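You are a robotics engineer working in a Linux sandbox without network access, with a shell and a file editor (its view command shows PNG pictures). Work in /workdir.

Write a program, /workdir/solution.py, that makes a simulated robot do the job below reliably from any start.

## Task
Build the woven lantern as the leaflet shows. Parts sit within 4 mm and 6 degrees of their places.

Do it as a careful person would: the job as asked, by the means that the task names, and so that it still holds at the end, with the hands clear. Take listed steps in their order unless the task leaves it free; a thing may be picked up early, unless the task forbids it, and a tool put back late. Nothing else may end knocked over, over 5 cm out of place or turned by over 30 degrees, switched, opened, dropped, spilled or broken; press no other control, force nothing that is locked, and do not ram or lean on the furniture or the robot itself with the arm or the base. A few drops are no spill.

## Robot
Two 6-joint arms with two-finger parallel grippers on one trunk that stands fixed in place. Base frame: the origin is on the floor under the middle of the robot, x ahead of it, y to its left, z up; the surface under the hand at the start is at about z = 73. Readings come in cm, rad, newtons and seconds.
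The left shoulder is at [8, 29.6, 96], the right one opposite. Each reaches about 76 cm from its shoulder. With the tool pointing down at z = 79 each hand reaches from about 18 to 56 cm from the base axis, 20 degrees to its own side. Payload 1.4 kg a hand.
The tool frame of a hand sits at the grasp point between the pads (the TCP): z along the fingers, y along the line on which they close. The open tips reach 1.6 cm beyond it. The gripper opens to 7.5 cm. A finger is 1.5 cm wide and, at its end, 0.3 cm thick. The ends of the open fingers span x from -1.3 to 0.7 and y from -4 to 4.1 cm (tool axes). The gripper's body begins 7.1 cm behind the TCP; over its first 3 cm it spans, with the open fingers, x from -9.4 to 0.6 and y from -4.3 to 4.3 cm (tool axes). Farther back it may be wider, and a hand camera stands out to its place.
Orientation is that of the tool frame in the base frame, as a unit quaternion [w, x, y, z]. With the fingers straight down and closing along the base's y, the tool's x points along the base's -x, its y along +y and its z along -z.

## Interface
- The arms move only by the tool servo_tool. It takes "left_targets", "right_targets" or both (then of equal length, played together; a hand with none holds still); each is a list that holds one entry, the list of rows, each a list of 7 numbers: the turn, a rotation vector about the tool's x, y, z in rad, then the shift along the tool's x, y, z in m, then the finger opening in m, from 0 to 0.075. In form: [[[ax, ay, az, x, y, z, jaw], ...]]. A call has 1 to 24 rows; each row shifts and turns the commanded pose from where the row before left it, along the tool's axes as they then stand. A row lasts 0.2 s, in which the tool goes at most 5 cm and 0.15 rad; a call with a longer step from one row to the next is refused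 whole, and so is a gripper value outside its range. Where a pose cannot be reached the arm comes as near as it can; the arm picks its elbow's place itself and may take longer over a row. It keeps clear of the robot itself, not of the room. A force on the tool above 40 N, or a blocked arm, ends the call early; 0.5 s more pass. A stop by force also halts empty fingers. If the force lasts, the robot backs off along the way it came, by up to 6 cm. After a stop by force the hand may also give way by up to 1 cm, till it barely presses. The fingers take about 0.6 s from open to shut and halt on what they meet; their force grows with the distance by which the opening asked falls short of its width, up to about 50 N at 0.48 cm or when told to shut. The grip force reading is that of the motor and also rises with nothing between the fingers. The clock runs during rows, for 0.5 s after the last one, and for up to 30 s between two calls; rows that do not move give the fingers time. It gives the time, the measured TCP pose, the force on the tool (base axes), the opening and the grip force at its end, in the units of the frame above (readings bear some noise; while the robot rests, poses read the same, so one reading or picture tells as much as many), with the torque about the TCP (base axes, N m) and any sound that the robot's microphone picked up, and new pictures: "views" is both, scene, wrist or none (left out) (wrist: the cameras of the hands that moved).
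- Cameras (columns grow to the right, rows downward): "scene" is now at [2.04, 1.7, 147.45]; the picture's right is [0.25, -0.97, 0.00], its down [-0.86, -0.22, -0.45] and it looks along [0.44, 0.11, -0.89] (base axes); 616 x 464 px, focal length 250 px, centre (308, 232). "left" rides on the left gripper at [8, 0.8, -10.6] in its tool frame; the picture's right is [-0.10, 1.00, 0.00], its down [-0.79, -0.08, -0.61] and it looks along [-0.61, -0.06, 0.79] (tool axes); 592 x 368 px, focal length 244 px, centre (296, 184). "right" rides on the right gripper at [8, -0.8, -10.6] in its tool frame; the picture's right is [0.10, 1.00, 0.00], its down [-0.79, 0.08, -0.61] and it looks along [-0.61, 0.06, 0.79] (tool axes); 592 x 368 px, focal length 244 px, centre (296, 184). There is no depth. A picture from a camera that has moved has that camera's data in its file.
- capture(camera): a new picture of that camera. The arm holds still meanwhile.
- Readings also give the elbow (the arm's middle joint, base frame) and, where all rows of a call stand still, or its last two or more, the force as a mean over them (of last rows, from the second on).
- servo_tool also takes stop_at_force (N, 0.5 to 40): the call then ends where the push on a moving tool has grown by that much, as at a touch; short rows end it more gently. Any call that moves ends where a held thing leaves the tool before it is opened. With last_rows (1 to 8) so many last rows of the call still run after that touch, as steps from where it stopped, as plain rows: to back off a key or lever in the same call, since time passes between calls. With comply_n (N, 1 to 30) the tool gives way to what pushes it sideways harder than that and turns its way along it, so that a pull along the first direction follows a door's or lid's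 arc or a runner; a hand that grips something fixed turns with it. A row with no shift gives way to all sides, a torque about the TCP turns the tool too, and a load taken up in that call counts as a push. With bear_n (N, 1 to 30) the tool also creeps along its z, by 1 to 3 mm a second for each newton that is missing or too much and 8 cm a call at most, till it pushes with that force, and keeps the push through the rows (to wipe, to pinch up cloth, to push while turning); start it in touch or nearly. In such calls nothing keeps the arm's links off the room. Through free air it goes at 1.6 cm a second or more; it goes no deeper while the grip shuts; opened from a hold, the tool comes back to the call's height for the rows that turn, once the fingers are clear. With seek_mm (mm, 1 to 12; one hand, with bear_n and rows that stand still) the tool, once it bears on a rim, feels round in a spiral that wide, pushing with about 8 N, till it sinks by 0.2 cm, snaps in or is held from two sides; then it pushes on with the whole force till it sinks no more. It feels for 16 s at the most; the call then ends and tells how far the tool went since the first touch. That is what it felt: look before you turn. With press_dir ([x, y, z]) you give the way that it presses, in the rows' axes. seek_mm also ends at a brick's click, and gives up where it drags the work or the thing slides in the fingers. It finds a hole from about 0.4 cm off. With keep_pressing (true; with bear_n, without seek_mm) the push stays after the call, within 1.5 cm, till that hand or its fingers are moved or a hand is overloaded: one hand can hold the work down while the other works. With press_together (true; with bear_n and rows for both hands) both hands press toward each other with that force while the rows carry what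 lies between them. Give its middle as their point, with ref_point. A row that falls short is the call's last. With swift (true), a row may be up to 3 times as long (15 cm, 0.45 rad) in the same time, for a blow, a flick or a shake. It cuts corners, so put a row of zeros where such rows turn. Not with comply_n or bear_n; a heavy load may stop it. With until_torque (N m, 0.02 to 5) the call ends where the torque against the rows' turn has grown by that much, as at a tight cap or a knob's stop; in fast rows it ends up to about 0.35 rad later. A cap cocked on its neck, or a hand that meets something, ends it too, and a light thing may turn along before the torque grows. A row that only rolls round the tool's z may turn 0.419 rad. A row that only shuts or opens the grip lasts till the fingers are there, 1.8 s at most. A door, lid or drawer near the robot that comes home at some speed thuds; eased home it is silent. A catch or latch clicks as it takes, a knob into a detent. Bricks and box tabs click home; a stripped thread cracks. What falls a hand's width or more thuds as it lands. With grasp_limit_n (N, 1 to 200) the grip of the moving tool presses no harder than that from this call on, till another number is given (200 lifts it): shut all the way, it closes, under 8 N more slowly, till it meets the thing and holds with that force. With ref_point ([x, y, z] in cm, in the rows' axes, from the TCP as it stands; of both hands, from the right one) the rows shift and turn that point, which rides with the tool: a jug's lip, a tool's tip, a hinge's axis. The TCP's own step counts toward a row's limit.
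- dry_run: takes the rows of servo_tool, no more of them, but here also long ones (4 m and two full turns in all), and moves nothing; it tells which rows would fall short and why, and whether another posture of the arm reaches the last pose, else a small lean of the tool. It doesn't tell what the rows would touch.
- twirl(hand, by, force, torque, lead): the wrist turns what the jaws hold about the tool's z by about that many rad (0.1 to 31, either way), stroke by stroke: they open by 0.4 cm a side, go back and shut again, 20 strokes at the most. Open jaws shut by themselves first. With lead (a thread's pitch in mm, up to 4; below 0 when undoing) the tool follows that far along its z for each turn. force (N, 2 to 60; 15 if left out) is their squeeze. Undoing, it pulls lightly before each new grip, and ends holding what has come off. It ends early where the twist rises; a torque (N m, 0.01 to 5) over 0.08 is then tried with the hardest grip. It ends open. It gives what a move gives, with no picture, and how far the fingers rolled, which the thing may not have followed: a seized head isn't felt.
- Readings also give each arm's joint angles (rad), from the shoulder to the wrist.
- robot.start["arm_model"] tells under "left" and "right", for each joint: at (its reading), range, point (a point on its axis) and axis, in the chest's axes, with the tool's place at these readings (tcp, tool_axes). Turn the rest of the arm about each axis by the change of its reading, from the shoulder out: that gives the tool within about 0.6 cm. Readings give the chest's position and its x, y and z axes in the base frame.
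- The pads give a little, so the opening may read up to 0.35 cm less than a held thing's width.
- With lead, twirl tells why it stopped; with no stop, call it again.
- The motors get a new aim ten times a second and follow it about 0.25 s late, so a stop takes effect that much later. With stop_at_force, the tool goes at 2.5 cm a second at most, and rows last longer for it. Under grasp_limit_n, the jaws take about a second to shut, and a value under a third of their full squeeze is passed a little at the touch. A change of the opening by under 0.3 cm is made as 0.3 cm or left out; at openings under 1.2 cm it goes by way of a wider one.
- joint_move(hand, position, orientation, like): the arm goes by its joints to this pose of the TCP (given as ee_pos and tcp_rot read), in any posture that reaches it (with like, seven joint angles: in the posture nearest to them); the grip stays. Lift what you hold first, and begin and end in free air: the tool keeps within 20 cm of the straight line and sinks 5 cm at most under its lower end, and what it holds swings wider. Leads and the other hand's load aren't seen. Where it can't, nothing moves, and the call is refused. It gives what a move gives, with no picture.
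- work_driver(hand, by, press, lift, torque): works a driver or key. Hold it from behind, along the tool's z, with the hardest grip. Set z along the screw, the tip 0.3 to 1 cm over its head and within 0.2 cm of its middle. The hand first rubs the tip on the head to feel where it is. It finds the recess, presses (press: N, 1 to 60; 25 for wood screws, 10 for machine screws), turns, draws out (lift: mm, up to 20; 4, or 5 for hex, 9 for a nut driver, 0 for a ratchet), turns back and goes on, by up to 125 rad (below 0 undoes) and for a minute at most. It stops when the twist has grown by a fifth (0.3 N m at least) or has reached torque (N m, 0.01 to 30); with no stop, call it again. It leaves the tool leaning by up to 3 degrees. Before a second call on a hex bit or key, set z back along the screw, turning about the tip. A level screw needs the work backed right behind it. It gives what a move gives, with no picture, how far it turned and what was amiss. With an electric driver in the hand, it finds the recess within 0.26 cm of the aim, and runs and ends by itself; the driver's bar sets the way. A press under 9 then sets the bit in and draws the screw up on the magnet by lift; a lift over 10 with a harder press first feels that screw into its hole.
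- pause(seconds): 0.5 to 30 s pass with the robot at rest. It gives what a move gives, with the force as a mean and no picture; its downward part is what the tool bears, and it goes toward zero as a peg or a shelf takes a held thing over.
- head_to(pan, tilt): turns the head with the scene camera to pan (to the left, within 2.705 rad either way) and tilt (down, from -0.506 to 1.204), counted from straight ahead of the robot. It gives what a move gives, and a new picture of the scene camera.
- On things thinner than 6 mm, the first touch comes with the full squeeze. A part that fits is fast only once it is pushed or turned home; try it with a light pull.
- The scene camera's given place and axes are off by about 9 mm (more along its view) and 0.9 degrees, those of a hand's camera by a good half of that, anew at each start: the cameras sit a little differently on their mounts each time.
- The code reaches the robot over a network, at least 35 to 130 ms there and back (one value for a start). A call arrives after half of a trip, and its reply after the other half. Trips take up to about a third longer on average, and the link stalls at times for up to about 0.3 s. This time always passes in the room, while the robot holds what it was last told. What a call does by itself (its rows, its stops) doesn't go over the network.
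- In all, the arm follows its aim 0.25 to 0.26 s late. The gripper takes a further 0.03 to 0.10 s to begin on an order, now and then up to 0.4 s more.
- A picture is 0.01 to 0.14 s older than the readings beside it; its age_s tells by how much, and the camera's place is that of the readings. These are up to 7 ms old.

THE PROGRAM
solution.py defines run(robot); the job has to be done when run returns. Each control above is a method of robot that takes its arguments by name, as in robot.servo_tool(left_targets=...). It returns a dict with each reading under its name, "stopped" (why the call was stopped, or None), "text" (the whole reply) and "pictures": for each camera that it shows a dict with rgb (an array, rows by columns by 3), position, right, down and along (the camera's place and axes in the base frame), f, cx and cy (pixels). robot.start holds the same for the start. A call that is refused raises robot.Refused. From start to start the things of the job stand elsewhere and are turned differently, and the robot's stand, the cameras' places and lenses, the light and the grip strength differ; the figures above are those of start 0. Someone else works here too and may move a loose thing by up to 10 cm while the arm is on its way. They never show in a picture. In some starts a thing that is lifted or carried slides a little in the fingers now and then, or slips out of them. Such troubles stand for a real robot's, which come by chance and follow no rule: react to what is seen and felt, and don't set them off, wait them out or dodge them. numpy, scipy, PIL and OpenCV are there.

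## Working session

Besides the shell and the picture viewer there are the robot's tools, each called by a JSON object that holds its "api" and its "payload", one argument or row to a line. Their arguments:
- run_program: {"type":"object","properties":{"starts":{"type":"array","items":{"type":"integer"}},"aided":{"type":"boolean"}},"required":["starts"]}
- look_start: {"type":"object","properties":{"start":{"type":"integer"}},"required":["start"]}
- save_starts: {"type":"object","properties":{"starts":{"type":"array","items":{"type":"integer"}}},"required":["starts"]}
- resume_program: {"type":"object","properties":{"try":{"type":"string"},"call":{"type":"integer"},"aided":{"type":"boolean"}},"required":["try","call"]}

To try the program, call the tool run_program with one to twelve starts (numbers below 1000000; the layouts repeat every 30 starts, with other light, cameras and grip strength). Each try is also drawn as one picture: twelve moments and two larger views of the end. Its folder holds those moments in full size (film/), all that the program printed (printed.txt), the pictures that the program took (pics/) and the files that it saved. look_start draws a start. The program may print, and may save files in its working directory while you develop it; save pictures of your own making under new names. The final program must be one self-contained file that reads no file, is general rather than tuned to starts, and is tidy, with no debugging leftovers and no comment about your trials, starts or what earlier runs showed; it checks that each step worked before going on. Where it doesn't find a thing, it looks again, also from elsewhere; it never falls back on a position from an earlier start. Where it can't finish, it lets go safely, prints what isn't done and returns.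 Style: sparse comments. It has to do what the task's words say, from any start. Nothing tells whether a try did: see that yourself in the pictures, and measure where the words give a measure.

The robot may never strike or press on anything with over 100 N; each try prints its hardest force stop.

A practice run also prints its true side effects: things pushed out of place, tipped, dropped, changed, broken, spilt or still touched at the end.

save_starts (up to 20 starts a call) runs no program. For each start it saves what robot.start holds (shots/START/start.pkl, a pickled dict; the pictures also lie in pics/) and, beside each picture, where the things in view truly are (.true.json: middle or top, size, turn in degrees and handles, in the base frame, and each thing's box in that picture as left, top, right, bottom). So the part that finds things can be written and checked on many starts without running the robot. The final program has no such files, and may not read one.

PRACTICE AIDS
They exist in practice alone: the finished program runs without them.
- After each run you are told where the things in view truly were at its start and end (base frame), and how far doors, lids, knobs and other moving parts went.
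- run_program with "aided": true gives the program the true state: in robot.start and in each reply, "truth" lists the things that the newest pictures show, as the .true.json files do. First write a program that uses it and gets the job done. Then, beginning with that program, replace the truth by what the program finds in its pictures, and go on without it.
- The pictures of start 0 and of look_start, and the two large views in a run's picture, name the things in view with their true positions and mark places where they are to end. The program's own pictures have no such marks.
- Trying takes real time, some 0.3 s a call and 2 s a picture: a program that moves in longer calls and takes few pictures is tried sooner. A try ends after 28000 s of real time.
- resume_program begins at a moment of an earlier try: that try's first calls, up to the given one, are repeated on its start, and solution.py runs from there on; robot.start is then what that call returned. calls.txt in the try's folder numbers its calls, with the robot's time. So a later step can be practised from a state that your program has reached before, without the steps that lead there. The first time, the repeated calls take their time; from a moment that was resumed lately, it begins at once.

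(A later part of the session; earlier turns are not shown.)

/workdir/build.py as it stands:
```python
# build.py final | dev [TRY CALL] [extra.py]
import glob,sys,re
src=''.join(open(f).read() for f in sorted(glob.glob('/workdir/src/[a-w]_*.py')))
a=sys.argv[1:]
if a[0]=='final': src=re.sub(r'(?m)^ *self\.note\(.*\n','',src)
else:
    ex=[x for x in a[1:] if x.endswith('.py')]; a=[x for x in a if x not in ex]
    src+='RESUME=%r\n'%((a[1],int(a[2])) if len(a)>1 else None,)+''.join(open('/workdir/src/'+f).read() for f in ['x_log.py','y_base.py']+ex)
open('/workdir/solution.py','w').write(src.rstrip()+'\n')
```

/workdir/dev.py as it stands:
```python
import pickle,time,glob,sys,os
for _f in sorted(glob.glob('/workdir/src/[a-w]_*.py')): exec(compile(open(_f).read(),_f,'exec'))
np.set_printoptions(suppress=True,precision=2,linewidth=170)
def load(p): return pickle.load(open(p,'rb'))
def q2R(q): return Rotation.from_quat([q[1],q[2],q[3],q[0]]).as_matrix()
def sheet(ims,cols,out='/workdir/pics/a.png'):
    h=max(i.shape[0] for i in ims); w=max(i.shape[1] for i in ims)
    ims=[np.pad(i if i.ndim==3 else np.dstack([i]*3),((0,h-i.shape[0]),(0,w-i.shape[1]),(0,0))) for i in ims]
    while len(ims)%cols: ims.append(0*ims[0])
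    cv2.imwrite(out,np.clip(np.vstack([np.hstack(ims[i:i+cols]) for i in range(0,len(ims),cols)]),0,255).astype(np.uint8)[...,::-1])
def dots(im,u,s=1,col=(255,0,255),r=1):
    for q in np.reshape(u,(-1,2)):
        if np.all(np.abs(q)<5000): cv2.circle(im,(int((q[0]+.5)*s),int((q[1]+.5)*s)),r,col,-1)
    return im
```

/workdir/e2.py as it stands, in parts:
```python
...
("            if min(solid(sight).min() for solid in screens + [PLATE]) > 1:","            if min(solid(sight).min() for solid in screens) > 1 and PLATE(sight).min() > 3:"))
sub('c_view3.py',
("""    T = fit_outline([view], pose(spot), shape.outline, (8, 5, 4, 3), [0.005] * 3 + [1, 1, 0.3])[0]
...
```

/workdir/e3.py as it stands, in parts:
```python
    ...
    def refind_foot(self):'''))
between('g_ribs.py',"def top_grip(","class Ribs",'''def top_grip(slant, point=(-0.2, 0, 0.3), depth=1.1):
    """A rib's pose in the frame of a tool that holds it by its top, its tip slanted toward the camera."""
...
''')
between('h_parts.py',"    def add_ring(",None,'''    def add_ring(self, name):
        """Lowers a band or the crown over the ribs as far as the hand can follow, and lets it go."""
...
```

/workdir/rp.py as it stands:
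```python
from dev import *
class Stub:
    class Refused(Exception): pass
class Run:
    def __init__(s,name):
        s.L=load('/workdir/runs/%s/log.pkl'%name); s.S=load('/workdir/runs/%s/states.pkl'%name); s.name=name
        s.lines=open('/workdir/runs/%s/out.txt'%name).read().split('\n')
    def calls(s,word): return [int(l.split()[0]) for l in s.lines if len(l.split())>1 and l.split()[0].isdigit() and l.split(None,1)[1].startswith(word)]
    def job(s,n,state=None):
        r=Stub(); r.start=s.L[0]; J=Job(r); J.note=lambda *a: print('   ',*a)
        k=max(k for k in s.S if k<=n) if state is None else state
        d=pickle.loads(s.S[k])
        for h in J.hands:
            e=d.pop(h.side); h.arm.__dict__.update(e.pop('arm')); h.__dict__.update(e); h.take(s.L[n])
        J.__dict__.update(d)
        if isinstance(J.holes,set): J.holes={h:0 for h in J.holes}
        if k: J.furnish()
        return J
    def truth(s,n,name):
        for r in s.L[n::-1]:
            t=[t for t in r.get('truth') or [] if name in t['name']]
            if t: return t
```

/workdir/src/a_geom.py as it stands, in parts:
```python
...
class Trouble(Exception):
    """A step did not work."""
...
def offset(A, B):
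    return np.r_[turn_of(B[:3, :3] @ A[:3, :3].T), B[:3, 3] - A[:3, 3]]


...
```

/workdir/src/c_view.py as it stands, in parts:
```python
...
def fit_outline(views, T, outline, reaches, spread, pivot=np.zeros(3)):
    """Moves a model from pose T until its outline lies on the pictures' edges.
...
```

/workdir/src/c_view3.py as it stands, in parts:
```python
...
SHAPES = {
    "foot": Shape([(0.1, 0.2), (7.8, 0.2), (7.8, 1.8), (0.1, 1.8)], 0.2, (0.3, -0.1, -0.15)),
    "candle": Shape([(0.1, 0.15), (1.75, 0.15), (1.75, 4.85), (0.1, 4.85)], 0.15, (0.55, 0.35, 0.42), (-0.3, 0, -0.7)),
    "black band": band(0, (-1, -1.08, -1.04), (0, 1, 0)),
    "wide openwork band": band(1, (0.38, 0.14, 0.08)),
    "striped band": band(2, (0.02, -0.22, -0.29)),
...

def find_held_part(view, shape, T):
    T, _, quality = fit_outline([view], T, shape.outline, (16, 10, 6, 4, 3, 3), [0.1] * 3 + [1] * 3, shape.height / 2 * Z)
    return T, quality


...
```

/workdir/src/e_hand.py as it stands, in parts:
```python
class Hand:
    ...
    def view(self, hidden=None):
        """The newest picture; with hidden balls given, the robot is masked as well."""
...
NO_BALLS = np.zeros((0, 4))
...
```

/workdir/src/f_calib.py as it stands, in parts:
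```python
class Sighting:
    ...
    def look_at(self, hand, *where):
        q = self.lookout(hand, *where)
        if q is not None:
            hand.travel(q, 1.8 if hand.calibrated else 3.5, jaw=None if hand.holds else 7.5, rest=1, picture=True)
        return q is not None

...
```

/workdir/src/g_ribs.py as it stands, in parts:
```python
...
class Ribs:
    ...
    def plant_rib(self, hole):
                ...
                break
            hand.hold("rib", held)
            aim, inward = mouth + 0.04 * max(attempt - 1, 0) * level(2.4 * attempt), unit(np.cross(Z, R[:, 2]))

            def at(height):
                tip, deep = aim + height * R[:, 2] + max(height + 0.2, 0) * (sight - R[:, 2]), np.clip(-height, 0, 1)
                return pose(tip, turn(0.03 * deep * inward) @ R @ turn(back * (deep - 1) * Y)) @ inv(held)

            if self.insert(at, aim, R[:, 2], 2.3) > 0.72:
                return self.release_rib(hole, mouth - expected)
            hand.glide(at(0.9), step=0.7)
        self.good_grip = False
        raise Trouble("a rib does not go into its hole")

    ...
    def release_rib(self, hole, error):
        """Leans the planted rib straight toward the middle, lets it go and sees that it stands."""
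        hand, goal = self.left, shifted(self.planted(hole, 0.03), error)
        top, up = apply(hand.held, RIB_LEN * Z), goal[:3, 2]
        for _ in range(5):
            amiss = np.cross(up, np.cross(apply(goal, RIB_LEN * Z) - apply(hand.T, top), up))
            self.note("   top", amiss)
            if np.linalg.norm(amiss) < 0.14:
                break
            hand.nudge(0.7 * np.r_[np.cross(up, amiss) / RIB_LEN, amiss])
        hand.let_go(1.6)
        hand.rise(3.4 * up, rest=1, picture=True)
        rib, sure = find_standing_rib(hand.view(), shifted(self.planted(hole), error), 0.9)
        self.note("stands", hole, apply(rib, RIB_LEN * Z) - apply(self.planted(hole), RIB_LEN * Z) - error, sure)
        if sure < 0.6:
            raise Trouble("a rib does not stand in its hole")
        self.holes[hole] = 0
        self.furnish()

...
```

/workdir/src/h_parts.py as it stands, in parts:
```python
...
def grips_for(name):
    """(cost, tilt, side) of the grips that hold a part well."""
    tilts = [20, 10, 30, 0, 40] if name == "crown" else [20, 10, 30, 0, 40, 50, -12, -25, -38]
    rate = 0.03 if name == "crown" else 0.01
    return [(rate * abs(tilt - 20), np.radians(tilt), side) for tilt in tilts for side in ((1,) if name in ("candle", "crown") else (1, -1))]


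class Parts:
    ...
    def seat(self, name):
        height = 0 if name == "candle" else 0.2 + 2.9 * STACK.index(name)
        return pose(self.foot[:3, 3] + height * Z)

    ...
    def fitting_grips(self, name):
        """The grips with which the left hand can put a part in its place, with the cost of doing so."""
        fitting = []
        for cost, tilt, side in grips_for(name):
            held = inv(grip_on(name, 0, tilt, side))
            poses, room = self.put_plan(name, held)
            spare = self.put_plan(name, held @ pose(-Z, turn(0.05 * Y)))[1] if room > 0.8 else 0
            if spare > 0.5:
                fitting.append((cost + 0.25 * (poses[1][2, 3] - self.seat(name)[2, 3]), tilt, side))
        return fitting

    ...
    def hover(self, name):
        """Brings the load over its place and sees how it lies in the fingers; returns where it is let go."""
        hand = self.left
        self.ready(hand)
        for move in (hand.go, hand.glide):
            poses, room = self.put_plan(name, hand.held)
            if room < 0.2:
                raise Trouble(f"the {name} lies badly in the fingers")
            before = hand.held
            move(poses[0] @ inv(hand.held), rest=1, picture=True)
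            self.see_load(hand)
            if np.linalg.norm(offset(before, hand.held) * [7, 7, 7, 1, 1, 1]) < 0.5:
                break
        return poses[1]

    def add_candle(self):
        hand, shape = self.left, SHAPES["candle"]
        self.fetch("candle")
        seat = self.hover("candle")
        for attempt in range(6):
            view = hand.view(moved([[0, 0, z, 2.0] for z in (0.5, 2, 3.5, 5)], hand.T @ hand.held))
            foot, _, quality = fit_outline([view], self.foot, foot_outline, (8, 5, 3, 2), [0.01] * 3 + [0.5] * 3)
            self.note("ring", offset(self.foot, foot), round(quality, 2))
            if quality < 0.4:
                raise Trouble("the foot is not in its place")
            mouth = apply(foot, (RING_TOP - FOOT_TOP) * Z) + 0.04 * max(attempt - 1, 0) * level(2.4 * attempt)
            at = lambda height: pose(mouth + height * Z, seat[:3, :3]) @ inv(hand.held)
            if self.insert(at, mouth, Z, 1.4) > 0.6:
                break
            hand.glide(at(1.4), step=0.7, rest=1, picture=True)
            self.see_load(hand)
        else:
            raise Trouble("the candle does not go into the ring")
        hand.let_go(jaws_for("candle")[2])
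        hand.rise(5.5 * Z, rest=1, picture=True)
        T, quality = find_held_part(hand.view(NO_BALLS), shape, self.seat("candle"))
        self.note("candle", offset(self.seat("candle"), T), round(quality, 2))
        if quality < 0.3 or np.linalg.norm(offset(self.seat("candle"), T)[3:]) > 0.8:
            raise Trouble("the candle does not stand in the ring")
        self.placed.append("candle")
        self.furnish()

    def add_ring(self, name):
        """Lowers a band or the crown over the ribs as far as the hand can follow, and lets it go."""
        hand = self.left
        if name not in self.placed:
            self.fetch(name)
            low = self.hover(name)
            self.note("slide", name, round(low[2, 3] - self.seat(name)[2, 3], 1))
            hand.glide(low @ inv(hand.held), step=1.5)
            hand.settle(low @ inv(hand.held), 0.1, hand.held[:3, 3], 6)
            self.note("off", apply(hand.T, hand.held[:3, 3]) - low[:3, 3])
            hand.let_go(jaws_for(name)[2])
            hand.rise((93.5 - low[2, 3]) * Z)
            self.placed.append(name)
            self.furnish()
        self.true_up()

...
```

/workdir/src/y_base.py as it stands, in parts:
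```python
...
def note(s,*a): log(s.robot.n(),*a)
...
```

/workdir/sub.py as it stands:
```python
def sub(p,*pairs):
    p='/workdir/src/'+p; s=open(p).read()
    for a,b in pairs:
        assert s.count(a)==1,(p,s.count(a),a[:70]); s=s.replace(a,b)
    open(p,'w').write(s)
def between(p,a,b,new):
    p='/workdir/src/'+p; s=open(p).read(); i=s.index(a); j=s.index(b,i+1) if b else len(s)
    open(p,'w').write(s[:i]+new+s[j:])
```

View /workdir/pics/a.png

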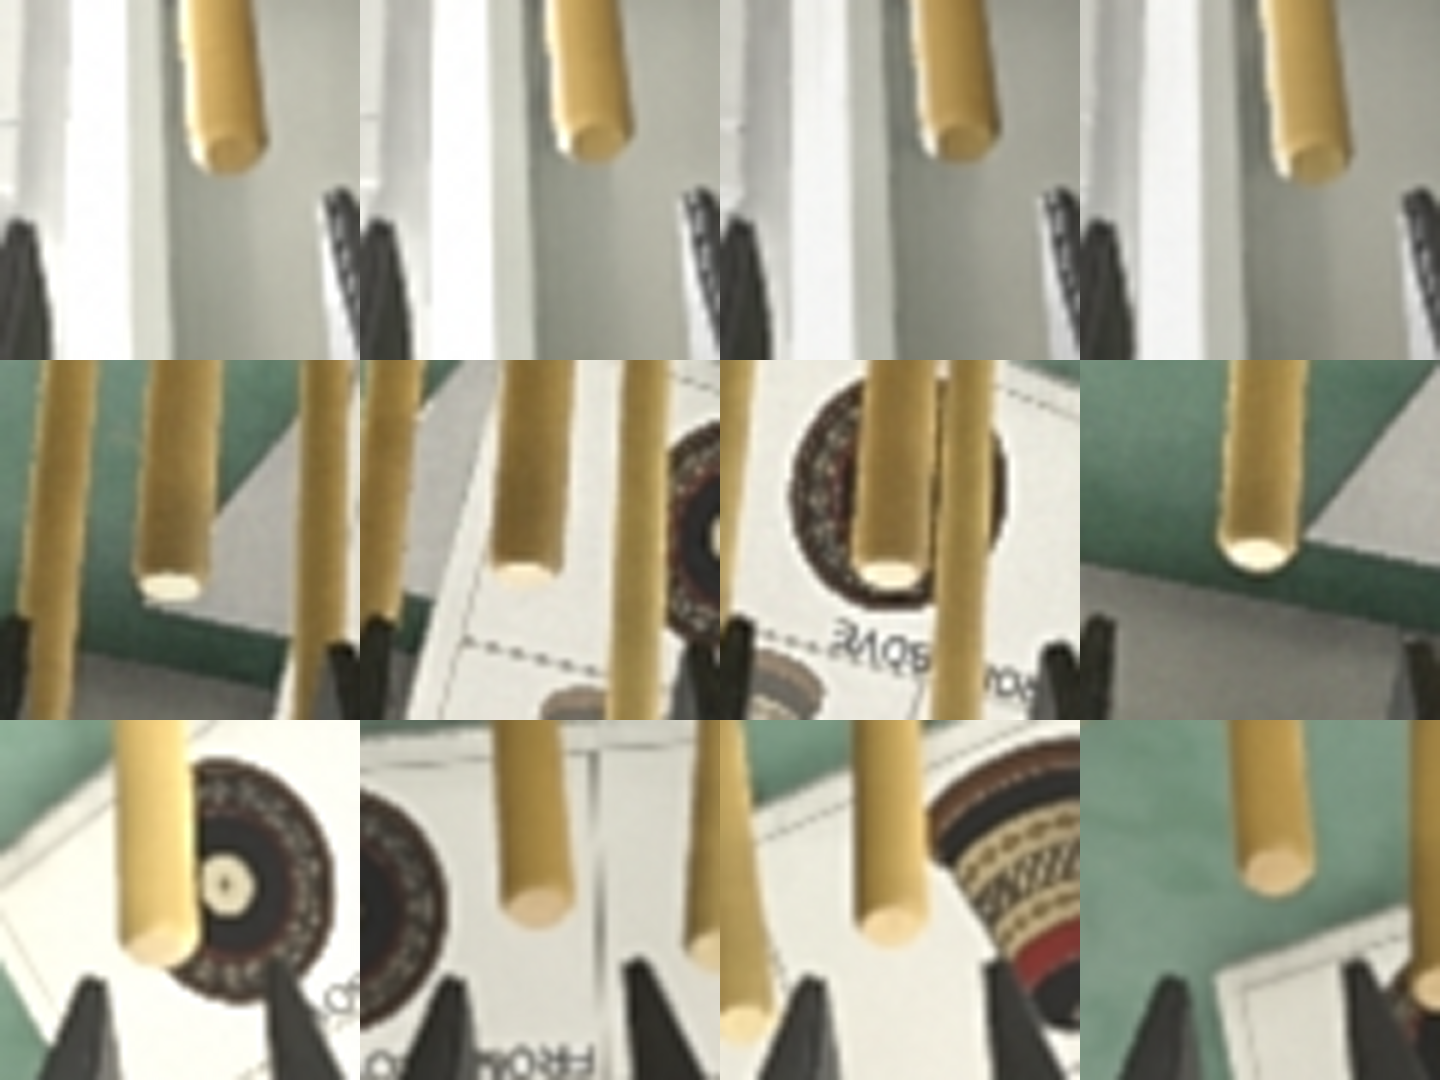

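```bash
cd /workdir && cat > t21.py <<'E'
from sub import *
sub('c_view3.py',('''def find_held_part(view, shape, T):
    T, _, quality = fit_outline([view], T, shape.outline, (16, 10, 6, 4, 3, 3), [0.1] * 3 + [1] * 3, shape.height / 2 * Z)
    return T, quality
''','''def find_held_part(view, shape, guess):
    """A part's pose and the fit's quality; it is taken to have slid far only where that fits clearly better."""
    fits = [fit_outline([view], guess, shape.outline, reaches, [tilt] * 3 + [shift] * 3, shape.height / 2 * Z)
            for reaches, tilt, shift in (((7, 4, 3, 3), 0.015, 0.3), ((16, 10, 6, 4, 3, 3), 0.1, 1))]
    T, _, quality = fits[int(fits[1][2] > fits[0][2] + 0.08)]
    return T, quality
'''))
sub('h_parts.py',('''        for cost, tilt, side in grips_for(name):
            held = inv''','''        for cost, tilt, side in grips_for(name):
            if name == "candle" and tilt < 0:
                continue
            held = inv'''))
sub('g_ribs.py',('if sure < 0.6:\n            raise Trouble("a rib does not stand','if sure < 0.75:\n            raise Trouble("a rib does not stand'),('2.3) > 0.72','2.3) > 0.8'))
E
python3 t21.py; cat > t24.py <<'E'
from rp import *
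for name in ('023_start0','023_start8','020_start4'):
    R=Run(name)
    for n in R.calls('candle'):
        J=R.job(n,max(k for k in R.S if k<n)); v=J.left.view(NO_BALLS)
        T,q=find_held_part(v,SHAPES['candle'],J.seat('candle')); print(name,n,offset(J.seat('candle'),T),q)
E
python3 t24.py; tail -3 runs/020_start4/calls.txt | cut -c1-200; grep -E 'held|pick|locate|slide| off' runs/020_start4/out.txt | cut -c1-140
```

```text
023_start0 29 [ 0.   -0.01  0.    0.39 -0.45  0.  ] 0.7528089887640449
023_start8 107 [-0.04 -0.16  0.01  0.3  -0.45  0.01] 0.8089887640449438
020_start4 46 [-0.02  0.01 -0.   -0.04  0.1   0.2 ] 0.7261904761904762
528 995.7 s servo_tool
529 997.1 s servo_tool
530 998.0 s servo_tool
16 locate right candle [-0.56 -0.05 -0.11] 0.5429590804427862
17 pick right candle [ 0.21 -0.16  0.16] 0.63 40.931645412874104 29.999999999999993
20 held candle 3.65 [-0.02  0.02  0.04 -0.11 -0.12 -0.11] 0.87
21 held candle 3.65 [-0.    0.01  0.1  -0.01  0.   -0.  ] 0.75
27 locate left candle [ 0.37 -0.5   0.3 ] 0.9920580463409424
28 pick left candle [ 0.07 -0.06 -0.05] 0.97 -58.22356806273048 19.999999999999996
32 held candle 3.66 [-0.01  0.   -0.   -0.05  0.08  0.07] 0.65
33 held candle 3.66 [ 0.01  0.11  0.19 -0.55  0.26  0.37] 0.74
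34 held candle 3.66 [-0.03 -0.08 -0.    0.37 -0.22 -0.13] 0.64
78 offer right [-0.31  0.6  -0.54] [-0.   -0.21  0.02] 1.7496697492278654
122 offer right [-0.47  0.8  -0.49] [-0.01 -0.26  0.02] 1.8596145559254857
157 offer right [-0.61  1.   -0.39] [-0.01 -0.18  0.01] 1.634187486818115
194 offer right [-0.7   1.   -0.32] [-0.   -0.24  0.03] 1.6961647802586448
226 offer right [-0.63  0.9  -0.35] [-0.   -0.27  0.03] 1.4033487579034278
260 offer right [-0.74  0.9  -0.36] [-0.   -0.32  0.02] 1.5100649766848073
294 offer right [-0.66  1.4  -0.38] [-0.01 -0.28  0.01] 1.4729658438929194
379 offer left [ 0.54 -1.3   0.08] [ 0.   -0.29  0.03] 1.5740105821005437
388 offer right [-0.08  1.1  -0.31] [-0.01 -0.28 -0.  ] 1.6273949029444794
423 locate left black band [ 0.36  1.76 -0.24] 0.8245123624801636
424 pick left black band [-0.12 -0.05  0.07] 0.75 36.48984421870157 19.683498079413685
428 held black band 0.5 [-0.05 -0.04  0.07  0.83  0.35 -0.22] 0.49
429 held black band 0.5 [ 0.06 -0.01  0.08 -0.21 -0.47 -0.27] 0.53
430 held black band 0.5 [-0.02  0.01 -0.08  0.07  0.26  0.04] 0.53
430 slide black band 7.800000000000026
434 off [-0.01 -0.01 -0.1 ]
439 locate left wide openwork band [ 0.57  1.11 -0.13] 0.9332754168175161
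440 pick left wide openwork band [-0.04  0.03 -0.14] 0.89 4.6152156006132525 19.683498079413685
444 held wide openwork band 0.5 [-0.02  0.02 -0.06 -0.2  -0.04  0.29] 0.75
445 held wide openwork band 0.5 [-0.    0.    0.06 -0.03  0.02  0.  ] 0.52
445 slide wide openwork band 8.000000000000028
447 off [-0.04  0.04 -0.08]
453 locate right striped band [-1.15 -0.38 -0.04] 0.6738893342018127
454 pick right striped band [-0.03  0.23 -0.06] 0.69 -8.772186713868152 19.683498079413685
459 held striped band 0.48 [-0.03  0.02 -0.15  0.01 -0.15  0.01] 0.12
460 held striped band 0.48 [-0.02 -0.01 -0.12 -0.16 -0.14  0.16] 0.52
467 locate left striped band [-0.05 -0.32  0.23] 0.8094491195678711
468 pick left striped band [-0.08 -0.   -0.07] 0.66 -54.16301081848578 19.683498079413685
471 held striped band 0.5 [-0.01  0.01 -0.13 -0.13 -0.25 -0.03] 0.22
472 held striped band 0.5 [-0.02  0.01  0.06 -0.12 -0.15  0.09] 0.42
473 held striped band 0.5 [ 0.   -0.   -0.03 -0.03  0.06  0.07] 0.37
473 slide striped band 5.400000000000034
476 off [ 0.05 -0.05 -0.04]
481 locate left narrow openwork band [ 0.72  0.86 -0.38] 0.9218685626983643
482 pick left narrow openwork band [ 0.21 -0.06  0.03] 0.84 17.712542482476792 39.27345020734955
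487 held narrow openwork band 0.53 [ 0.02  0.   -0.02 -0.41 -0.39 -0.12] 0.58
488 held narrow openwork band 0.53 [ 0.   -0.13 -0.   -1.08  0.3   0.07] 0.08
488 slide narrow openwork band 3.80000000000004
494 off [-0.04  0.03 -0.07]
499 locate left red band [-0.22  0.45 -0.09] 0.7456425967812538
500 pick left red band [0.17 0.1  0.16] 0.67 -38.3083978073938 19.683498079413685
504 held red band 0.53 [-0.02  0.02 -0.06 -0.11  0.07  0.2 ] 0.94
505 held red band 0.53 [-0.    0.    0.06  0.02 -0.02 -0.01] 0.88
505 slide red band 1.6000000000000512
507 off [-0.03  0.01 -0.05]
512 locate left crown [0.03 0.25 0.19] 0.9959104061126709
513 pick left crown [ 0.02 -0.09  0.06] 0.99 -47.63397142202621 19.999999999999996
516 held crown 2.45 [-0.05 -0.01  0.   -0.04 -0.18  0.05] 0.93
517 held crown 2.48 [ 0.04  0.   -0.01 -0.05  0.09  0.  ] 0.75
517 slide crown 0.0
520 off [-0.01  0.03  0.03]
```

```bash
cd /workdir && cat > t21.py <<'E'
from sub import *
between('h_parts.py','''        T, quality = find_held_part(hand.view(NO_BALLS), shape, self.seat("candle"))''','''        self.placed.append("candle")''','''        elsewhere = (self.look_at(hand, mouth, yaw, 0.3, 18, ["ring"]) and self.candle_stands() for yaw in (0.7, -0.7))
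        if not self.candle_stands() and not any(elsewhere):
            raise Trouble("the candle does not stand in the ring")
''')
sub('h_parts.py',('''        hand, shape = self.left, SHAPES["candle"]
''','''        hand = self.left
'''),('''    def add_ring(self, name):''','''    def candle_stands(self):
        outline, spread = SHAPES["candle"].outline, [1e-3] * 3 + [0.05] * 3
        T, _, quality = fit_outline([self.left.view(NO_BALLS)], self.seat("candle"), outline, (6, 4, 3), spread)
        self.note("candle", offset(self.seat("candle"), T)[3:], round(quality, 2))
        return quality > 0.4 and np.linalg.norm(offset(self.seat("candle"), T)) < 0.7

    def add_ring(self, name):'''))
E
python3 t21.py; cat > t24.py <<'E'
from rp import *
for name in ('023_start0','023_start8','020_start4'):
    R=Run(name)
    for n in R.calls('candle'):
        J=R.job(n,max(k for k in R.S if k<n)); print(J.candle_stands())
E
python3 t24.py
python3 build.py dev
```

```text
    candle [ 0.17 -0.17  0.14] 0.71
True
    candle [-0.26 -0.32 -0.01] 0.7
True
    candle [0.05 0.17 0.15] 0.67
True
```

{"api": "run_program", "payload": {
  "starts": [5,1],
  "aided": true
}}

```text
start 5: the program ran to its end; ended at 701 s after 415 calls; force stops 0; side effects: none; picture: runs/024_start5/film.png
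truly, at the start (base frame, cm): drilled lantern foot middle [44.7, 18.8, 74.5], turned 51.0 degrees; battery candle middle [20.3, 8.4, 76.3], turned 43.0 degrees; cane rib middle [40.5, 3.3, 82.5], turned 90.0 degrees; cane rib middle [40.5, -0.9, 82.5], turned 90.0 degrees; cane rib middle [40.5, -5.1, 82.5], turned 90.0 degrees; cane rib middle [40.5, -9.3, 82.5], turned 90.0 degrees; cane rib middle [45.5, 3.3, 82.5], turned 90.0 degrees; cane rib middle [45.5, -0.9, 82.5], turned 90.0 degrees; cane rib middle [45.5, -5.1, 82.5], turned 90.0 degrees; cane rib middle [45.5, -9.3, 82.5], turned 90.0 degrees; black lantern band middle [27.2, 52.1, 74.5], turned 11.0 degrees; wide openwork band middle [46.7, 41.4, 74.5], turned 156.0 degrees; striped lantern band middle [31.4, -18.1, 74.5], turned 89.0 degrees; narrow openwork band middle [44.4, 61.2, 74.5], turned -83.0 degrees; red lantern band middle [23.7, 35.2, 74.5], turned -170.0 degrees; black lantern crown middle [26.7, -4.0, 74.3], turned 88.0 degrees
truly, at the end (base frame, cm): drilled lantern foot middle [44.7, 18.7, 74.5], turned 51.0 degrees; battery candle middle [44.7, 18.8, 78.5], turned 11.0 degrees; cane rib middle [48.2, 15.9, 82.5], turned 130.0 degrees; cane rib middle [45.2, 14.2, 82.5], turned 108.0 degrees; cane rib middle [44.6, 23.3, 82.5], turned 153.0 degrees; cane rib middle [41.1, 21.7, 82.5], turned 142.0 degrees; black lantern band middle [44.5, 18.8, 76.6], turned -50.0 degrees; wide openwork band middle [44.5, 18.6, 79.5], turned 126.0 degrees; striped lantern band middle [44.8, 18.7, 82.4], turned 133.0 degrees; narrow openwork band middle [44.8, 18.7, 85.3], turned -145.0 degrees; red lantern band middle [44.6, 18.6, 88.2], turned 111.0 degrees; black lantern crown middle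 [44.7, 18.5, 91.0], turned 145.0 degrees; cream inner hoop middle [26.8, -54.5, 73.7], turned -90.0 degrees; red-rayed woven tray middle [39.0, -75.0, 76.1], turned -90.0 degrees
The lantern is built.

start 1: the program ran to its end; ended at 530 s after 132 calls; force stops 0; side effects: none; picture: runs/024_start1/film.png
truly, at the start (base frame, cm): drilled lantern foot middle [32.6, 18.0, 74.5], turned 102.0 degrees; battery candle middle [60.2, -5.9, 76.3], turned -19.0 degrees; cane rib middle [45.5, -1.7, 82.5], turned 90.0 degrees; cane rib middle [45.5, -5.9, 82.5], turned 90.0 degrees; cane rib middle [45.5, -10.1, 82.5], turned 90.0 degrees; cane rib middle [45.5, -14.3, 82.5], turned 90.0 degrees; cane rib middle [50.5, -1.7, 82.5], turned 90.0 degrees; cane rib middle [50.5, -5.9, 82.5], turned 90.0 degrees; cane rib middle [50.5, -10.1, 82.5], turned 90.0 degrees; cane rib middle [50.5, -14.3, 82.5], turned 90.0 degrees; wide openwork band middle [46.7, 36.7, 74.5], turned -89.0 degrees; striped lantern band middle [32.7, -8.8, 74.5], turned -103.0 degrees; narrow openwork band middle [49.7, 57.6, 74.5], turned -85.0 degrees; red lantern band middle [31.2, 36.7, 74.5], turned -165.0 degrees; black lantern crown middle [53.0, -25.8, 74.3], turned 101.0 degrees; cream inner hoop middle [31.8, -59.5, 73.7], turned -90.0 degrees
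truly, at the end (base frame, cm): drilled lantern foot middle [32.6, 18.0, 74.5], turned 102.0 degrees; battery candle middle [30.1, 21.6, 77.4], turned 48.0 degrees; cane rib middle [45.5, -1.7, 82.5], turned 90.0 degrees; cane rib middle [45.5, -5.9, 82.5], turned 90.0 degrees; cane rib middle [45.5, -10.1, 82.5], turned 90.0 degrees; cane rib middle [45.5, -14.3, 82.5], turned 90.0 degrees; cane rib middle [50.5, -1.7, 82.5], turned 90.0 degrees; cane rib middle [50.5, -5.9, 82.5], turned 90.0 degrees; cane rib middle [50.5, -10.1, 82.5], turned 90.0 degrees; cane rib middle [50.5, -14.3, 82.5], turned 90.0 degrees; black lantern band middle [30.9, 56.0, 74.5], turned 62.0 degrees; wide openwork band middle [46.7, 36.7, 74.5], turned -89.0 degrees; striped lantern band middle [32.7, -8.8, 74.5], turned -103.0 degrees; narrow openwork band middle [49.7, 57.6, 74.5], turned -85.0 degrees; red lantern band middle [31.2, 36.7, 74.5], turned -165.0 degrees; black lantern crown middle [53.0, -25.8, 74.3], turned 101.0 degrees
Not finished: the candle is not where it was seen. Ribs missing: 8; parts missing: candle, black band, wide openwork band, striped band, narrow openwork band, red band, crown.
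```

```bash
cd /workdir; cut -c1-150 runs/024_start1/out.txt | grep -v -e sight -e '   in' | head -70
```

```text
0 STEP get_bearings
9 zero [ 0.2  -0.32 -0.31 -2.14  1.68  0.66] [-0.99  0.2   0.07] 0.6327549009898243
9 bearings [32.85 18.27 75.  ] [48.19 -7.77 76.45] [0.85 0.67 0.  ] ['narrow openwork band', 'wide openwork band', 'crown', 'black band', 'red band', 
9 STEP add_candle
10 locate left candle [-1.97  1.17 -0.23] 0.9972465093451184
11 pick left candle [ 0.21 -0.07 -0.53] 1.0 -70.67896905244581 50.0
15 held candle 3.67 [-0.   -0.    0.    0.13 -0.03 -0.08] 0.93
16 held candle 3.67 [ 0.25  0.23 -0.13 -0.92  0.77 -0.21] 0.73
17 held candle 3.67 [ 0.02  0.01 -0.   -0.41  0.43 -0.29] 0.73
17 ring [ 0.   -0.01  0.   -0.03  0.03  0.12] 0.66
29 candle [0.02 0.01 0.03] 0.27
30 candle [ 0.16 -0.16  0.08] 0.31
31 candle [-0.05  0.15 -0.11] 0.2
31 TROUBLE add_candle the candle does not stand in the ring
35 survey {'narrow openwork band': array([50.4, 58.8]), 'wide openwork band': array([47.6, 37.2]), 'crown': array([ 54. , -27.2]), 'black band': array
36 foot [ 0.   -0.    0.    0.18 -0.03  0.15] 0.9151785714285714
38 survey {'narrow openwork band': array([50.4, 58.8]), 'wide openwork band': array([47.6, 37.2]), 'crown': array([ 54. , -27.2]), 'black band': array
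39 survey {'narrow openwork band': array([50.4, 59.2]), 'wide openwork band': array([47.6, 38. ]), 'crown': array([ 54.4, -26.8]), 'black band': array
40 survey {'wide openwork band': array([47.6, 36.8]), 'narrow openwork band': array([50.4, 58.4]), 'crown': array([ 54. , -27.6]), 'red band': array([
41 survey {'candle': array([17.2, 22.4])}
41 TROUBLE add_candle the candle is not where it was seen
46 survey {'narrow openwork band': array([50.4, 58.8]), 'wide openwork band': array([47.6, 37.2]), 'crown': array([ 54. , -27.2]), 'black band': array
47 foot [-0.   -0.   -0.   -0.01 -0.07  0.15] 0.875
49 survey {'narrow openwork band': array([50.4, 58.8]), 'wide openwork band': array([47.6, 37.2]), 'crown': array([ 54. , -26.8]), 'black band': array
50 survey {'wide openwork band': array([47.6, 38. ]), 'narrow openwork band': array([50.8, 59.2]), 'crown': array([ 54.4, -26.8]), 'black band': array
51 survey {'narrow openwork band': array([50.4, 58. ]), 'wide openwork band': array([47.2, 36.8]), 'crown': array([ 54., -28.]), 'black band': array([
52 survey {}
53 survey {}
54 survey {}
56 survey {}
57 survey {}
59 survey {}
60 survey {}
61 survey {}
63 survey {}
64 survey {}
66 survey {}
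67 survey {}
68 survey {}
70 survey {}
71 survey {}
71 TROUBLE add_candle the candle is nowhere to be seen
76 survey {'narrow openwork band': array([50.4, 58.8]), 'wide openwork band': array([47.6, 37.2]), 'crown': array([ 54. , -27.2]), 'black band': array
77 foot [ 0.   -0.    0.    0.05  0.1   0.15] 0.9151785714285714
79 survey {'narrow openwork band': array([50.4, 58.8]), 'wide openwork band': array([47.6, 37.2]), 'crown': array([ 54. , -27.2]), 'black band': array
80 survey {'narrow openwork band': array([50.4, 59.2]), 'wide openwork band': array([47.6, 37.6]), 'crown': array([ 54.4, -26.8]), 'black band': array
81 survey {'narrow openwork band': array([50.4, 58.4]), 'wide openwork band': array([47.2, 36.8]), 'crown': array([ 54., -28.]), 'red band': array([31
82 survey {'candle': array([17.6, 22.4])}
83 locate left candle [-0.3   2.67 -0.04] 0.47858174845296886
84 locate left candle [0.02 3.18 0.03] 0.4856192203164101
84 TROUBLE add_candle the candle is not where it was seen
89 survey {'narrow openwork band': array([50.4, 58.8]), 'wide openwork band': array([47.6, 37.2]), 'crown': array([ 54. , -27.2]), 'black band': array
90 foot [ 0.    0.   -0.   -0.08 -0.    0.11] 0.875
92 survey {'narrow openwork band': array([50.4, 58.8]), 'wide openwork band': array([47.6, 37.2]), 'crown': array([ 54. , -27.2]), 'black band': array
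93 survey {'narrow openwork band': array([50.4, 59.2]), 'wide openwork band': array([47.6, 37.6]), 'crown': array([ 54.4, -26.8]), 'red band': array([
94 survey {'narrow openwork band': array([50.4, 58. ]), 'wide openwork band': array([47.6, 36.8]), 'crown': array([ 54., -28.]), 'black band': array([
95 survey {}
96 survey {}
97 survey {}
99 survey {}
100 survey {}
102 survey {}
103 survey {}
104 survey {}
106 survey {}
107 survey {}
109 survey {}
110 survey {}
111 survey {}
113 survey {}
```

```bash
cd /workdir && cut -c1-170 runs/024_start5/out.txt | grep -v -e sight -e '   in' -e '   top' -e ' rack ' -e STEP
```

```text
9 zero [-0.1  -0.36 -0.13 -3.55 -0.84 -2.63] [-1.06  0.48 -0.  ] 0.733360863000208
9 bearings [44.95 19.13 75.  ] [43.29 -2.91 76.45] [1.75 1.13 0.  ] ['crown', 'wide openwork band', 'narrow openwork band', 'striped band', 'candle', 'red band', 'black b
10 locate left candle [-0.61 -0.44 -0.01] 0.8841603994369507
11 pick left candle [ 0.06 -0.08  0.07] 0.85 -43.54050431856901 -25.0
16 held candle 3.66 [-0.01  0.02 -0.   -0.   -0.07 -0.04] 0.93
16 set down left candle [33.  5. 73.]
17 held candle 3.66 [-0.   -0.    0.   -0.    0.02  0.13] 1.0
22 locate left candle [0.17 0.07 0.02] 0.7985288577079773
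23 pick left candle [0.08 0.01 0.01] 0.8 -42.524319095796834 29.999999999999996
26 held candle 3.66 [-0.    0.    0.   -0.05 -0.13  0.04] 0.92
27 held candle 3.66 [-0.    0.    0.   -0.01 -0.    0.  ] 0.58
27 ring [ 0.    0.    0.   -0.   -0.01 -0.03] 0.86
39 candle [ 0.11 -0.03  0.03] 0.8
45 over 0 6.99 [-0.09  0.1   0.  ] 1.0 [ 5.42 -0.01 16.41] [-0.5  0.  -0.7] 0.91
65 stands 0 [0.09 0.05 0.01] 1.9003326352421401
71 over 7 0.84 [-0.1   0.11  0.  ] 1.0 [ 5.33  0.01 16.31] [-0.52 -0.   -0.81] 0.99
89 stands 7 [-0.1   0.07 -0.02] 1.9898770473472132
94 over 1 0.73 [-0.03  0.2   0.  ] 1.0 [ 5.25  0.   16.26] [-0.74  0.01 -0.82] 0.93
114 stands 1 [ 0.04 -0.1  -0.  ] 1.955933387905232
120 over 6 0.74 [ 0.11 -0.04  0.  ] 1.0 [ 5.38  0.02 16.38] [-0.52 -0.01 -0.73] 0.99
142 stands 6 [-0.05  0.21 -0.03] 1.9846700114551412
149 over 2 0.71 [-0.14  0.2   0.  ] 1.0 [ 5.37 -0.01 16.2 ] [-0.54 -0.01 -0.91] 0.96
165 stands 2 [ 0.17 -0.01  0.  ] 1.9745660422497675
171 over 5 0.58 [ 0.01 -0.06  0.  ] 1.0 [ 5.83  0.06 16.14] [-0.51  0.   -0.81] 0.82
188 stands 5 [-0.11  0.19  0.01] 1.381595782944804
196 over 3 0.64 [0.03 0.19 0.  ] 1.0 [ 5.97 -0.06 15.93] [-0.56  0.02 -0.94] 0.66
215 stands 3 [-0.04  0.07  0.02] 1.5260155414730212
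220 zero [-0.88  0.21 -0.22 -2.39 -0.04 -0.46] [-1.29  0.43 -0.04] 0.661246518515624
227 offer right [-1.2   1.19 -0.32] [0.   0.   0.05] 1.6412598950926416
233 over 4 0.47 [ 0.03 -0.13  0.  ] 1.0 [ 5.37  0.01 16.71] [-0.42 -0.03 -0.44] 0.67
241 over 4 0.59 [-0.   -0.17  0.  ] 1.0 [ 5.42  0.03 16.67] [-0.43 -0.04 -0.45] 0.66
256 stands 4 [0.02 0.05 0.  ] 1.5836558254193516
258 anchor [-0.02 -0.07] 0.84
258 leans [-0.24 -0.09 -0.21 -0.03  0.03  0.03 -0.03  0.39] [0.79 0.76 0.78 0.83 0.82 0.86 0.81 0.76]
259 straighten 7 0.59 [-0.12 -0.4   0.  ] 1.41
265 stands 7 [ 0.12 -0.15  0.03] 1.159017985276451
266 straighten 0 0.55 [-0.19 -0.01 -0.  ] 0.71
273 stands 0 [ 0.42 -0.21  0.09] 1.0191418947600188
274 straighten 2 0.54 [0.1  0.35 0.  ] 1.48
281 stands 2 [ 0.37 -0.21 -0.02] 1.5691928768717074
283 anchor [-0.05  0.01] 0.85
283 leans [-0.06 -0.12 -0.15 -0.06  0.06  0.    0.    0.03] [0.78 0.74 0.83 0.87 0.83 0.84 0.86 0.84]
284 locate left black band [-0.54  0.97  0.04] 0.8030727348327636
285 pick left black band [0.1  0.03 0.03] 0.64 47.14560182584573 19.683498079413685
288 held black band 0.48 [ 0.02  0.   -0.   -0.16  0.02  0.07] 0.9
289 held black band 0.48 [-0.    0.    0.   -0.    0.02 -0.03] 0.9
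289 slide black band 9.4
296 off [-0.05 -0.   -0.08]
300 anchor [ 0.03 -0.01] 0.98
300    stack black band [-0.37 -0.05] 0.64
301 locate left wide openwork band [-0.22  1.03 -0.06] 0.927790381868673
302 pick left wide openwork band [-0.02  0.17 -0.01] 0.64 16.594970079293677 48.973538629984496
305 held wide openwork band 0.54 [-0.02 -0.01  0.   -0.52 -0.11  0.21] 0.59
306 held wide openwork band 0.54 [-0.02 -0.04 -0.   -0.3   0.08  0.26] 0.19
306 slide wide openwork band 7.4
310 off [ 0.04 -0.01 -0.08]
314 anchor [0.04 0.02] 0.9
314    stack black band [0.1  0.28] 0.44
314    stack wide openwork band [-0.15 -0.14] 0.82
315 locate left striped band [ 0.16 -0.42  0.44] 0.7259385061264039
316 pick left striped band [0.11 0.07 0.04] 0.62 -62.04080907382205 19.683498079413685
321 held striped band 0.48 [-0.02  0.02  0.    0.    0.18  0.24] 0.91
322 held striped band 0.48 [-0.01  0.    0.    0.02 -0.01 -0.03] 0.43
322 slide striped band 5.8
325 off [-0.01 -0.05 -0.02]
329 anchor [-0.09 -0.05] 0.92
329    stack black band [-0.01  0.21] 0.4
329    stack wide openwork band [-0.06 -0.17] 0.69
329    stack striped band [ 0.34 -0.31] 0.59
329 push striped band [ 0.73 -0.68] 0.0 0.94
331    at [ 0.44 -0.63 -0.15] 0.75
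332    at [ 0.16 -0.41 -0.11] 0.4
333    at [ 0.15 -0.18 -0.05] 0.23
334    at [ 0.09 -0.02 -0.08] 0.08
335    at [ 0.12 -0.03  0.01] 0.11
336    at [-0.03 -0.05  0.07] 0.01
339 anchor [-0.04  0.11] 0.95
339    stack black band [0.   0.31] 0.53
339    stack wide openwork band [-0.08 -0.08] 0.84
339    stack striped band [ 0.1  -0.06] 0.65
340 locate left narrow openwork band [-0.37  1.13  0.31] 0.9350962539911271
341 pick left narrow openwork band [-0.33  0.17 -0.11] 0.86 39.52606949818579 19.683498079413685
346 held narrow openwork band 0.51 [-0.01 -0.01  0.   -0.23 -0.13  0.31] 0.97
347 held narrow openwork band 0.51 [-0.    0.    0.    0.01 -0.03 -0.03] 0.56
347 slide narrow openwork band 3.8
351 off [ 0.06  0.03 -0.04]
355 anchor [ 0.07 -0.12] 0.92
355    stack black band [ 0.08 -0.46] 0.55
355    stack wide openwork band [-0.1  -0.09] 0.8
355    stack striped band [ 0.16 -0.05] 0.73
355    stack narrow openwork band [-0.03 -0.35] 0.46
355 push narrow openwork band [-0.09 -1.  ] 0.0 1.02
357    at [-0.25 -0.88 -0.2 ] 0.9
358    at [-0.14 -0.4  -0.12] 0.41
359    at [-0.01 -0.19 -0.05] 0.19
360    at [ 0.   -0.08  0.02] 0.08
361    at [-0.02  0.09  0.01] -0.08
364 anchor [-0.05  0.02] 0.87
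364    stack black band [-0.15 -0.51] 0.73
364    stack wide openwork band [-0.09 -0.07] 0.81
364    stack striped band [ 0.16 -0.04] 0.76
364    stack narrow openwork band [-0.04 -0.36] 0.44
364 push narrow openwork band [-0.1  -0.99] 0.22 1.02
366    at [-0.19 -0.99 -0.24] 1.0
367    at [-0.1  -0.38  0.06] 0.39
368    at [-0.07 -0.18  0.07] 0.18
369    at [-0.08 -0.15 -0.06] 0.16
370    at [ 0.01  0.01 -0.05] -0.01
373 anchor [0.04 0.15] 0.97
373    stack black band [-0.21  0.2 ] 0.4
373    stack wide openwork band [-0.09 -0.1 ] 0.79
373    stack striped band [ 0.12 -0.01] 0.52
373    stack narrow openwork band [-0.02  0.4 ] 0.41
373 push narrow openwork band [-0.05  1.  ] 0.0 1.02
375    at [-0.22  0.88 -0.04] 0.89
376    at [-0.1   0.41  0.01] 0.41
377    at [-0.1   0.19 -0.18] 0.2
378    at [ 0.11  0.1  -0.03] 0.1
379    at [ 0.1   0.1  -0.03] 0.09
380    at [-0.04  0.02 -0.06] 0.02
383 anchor [-0.04 -0.16] 0.92
383    stack black band [ 0.25 -0.35] 0.48
383    stack wide openwork band [-0.09 -0.08] 0.85
383    stack striped band [ 0.13 -0.05] 0.79
383    stack narrow openwork band [-0.08 -0.2 ] 0.47
384 locate left red band [-0.92  0.3  -0.09] 0.7426292300224304
385 pick left red band [0.15 0.04 0.1 ] 0.59 68.23091997058049 19.683498079413685
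388 held red band 0.51 [ 0.02  0.02  0.   -0.2  -0.19  0.11] 0.97
389 held red band 0.51 [-0.    0.   -0.    0.01  0.01 -0.02] 0.9
389 slide red band 1.8
392 off [-0.02  0.06 -0.07]
396 anchor [0.1  0.04] 0.92
396    stack black band [0.13 0.3 ] 0.6
396    stack wide openwork band [-0.07 -0.1 ] 0.84
396    stack striped band [ 0.16 -0.07] 0.78
396    stack narrow openwork band [-0.01 -0.15] 0.53
396    stack red band [-0.15 -0.16] 0.98
397 locate left crown [ 0.21 -0.66  0.36] 0.9173759560585022
398 pick left crown [ 0.09  0.06 -0.05] 0.89 -71.01930843134612 19.999999999999996
402 held crown 2.43 [-0.05  0.01  0.   -0.12 -0.15  0.03] 0.88
403 held crown 2.43 [ 0.03 -0.01 -0.    0.02  0.04 -0.04] 0.83
403 slide crown 0.0
407 off [ 0.03  0.02 -0.  ]
411 anchor [-0.05  0.01] 0.92
411    stack black band [-0.13  0.27] 0.47
411    stack wide openwork band [-0.1  -0.12] 0.78
411    stack striped band [ 0.17 -0.07] 0.77
411    stack narrow openwork band [-0.05 -0.18] 0.52
411    stack red band [-0.08 -0.15] 0.82
411    stack crown [ 0.04 -0.2 ] 0.81
```

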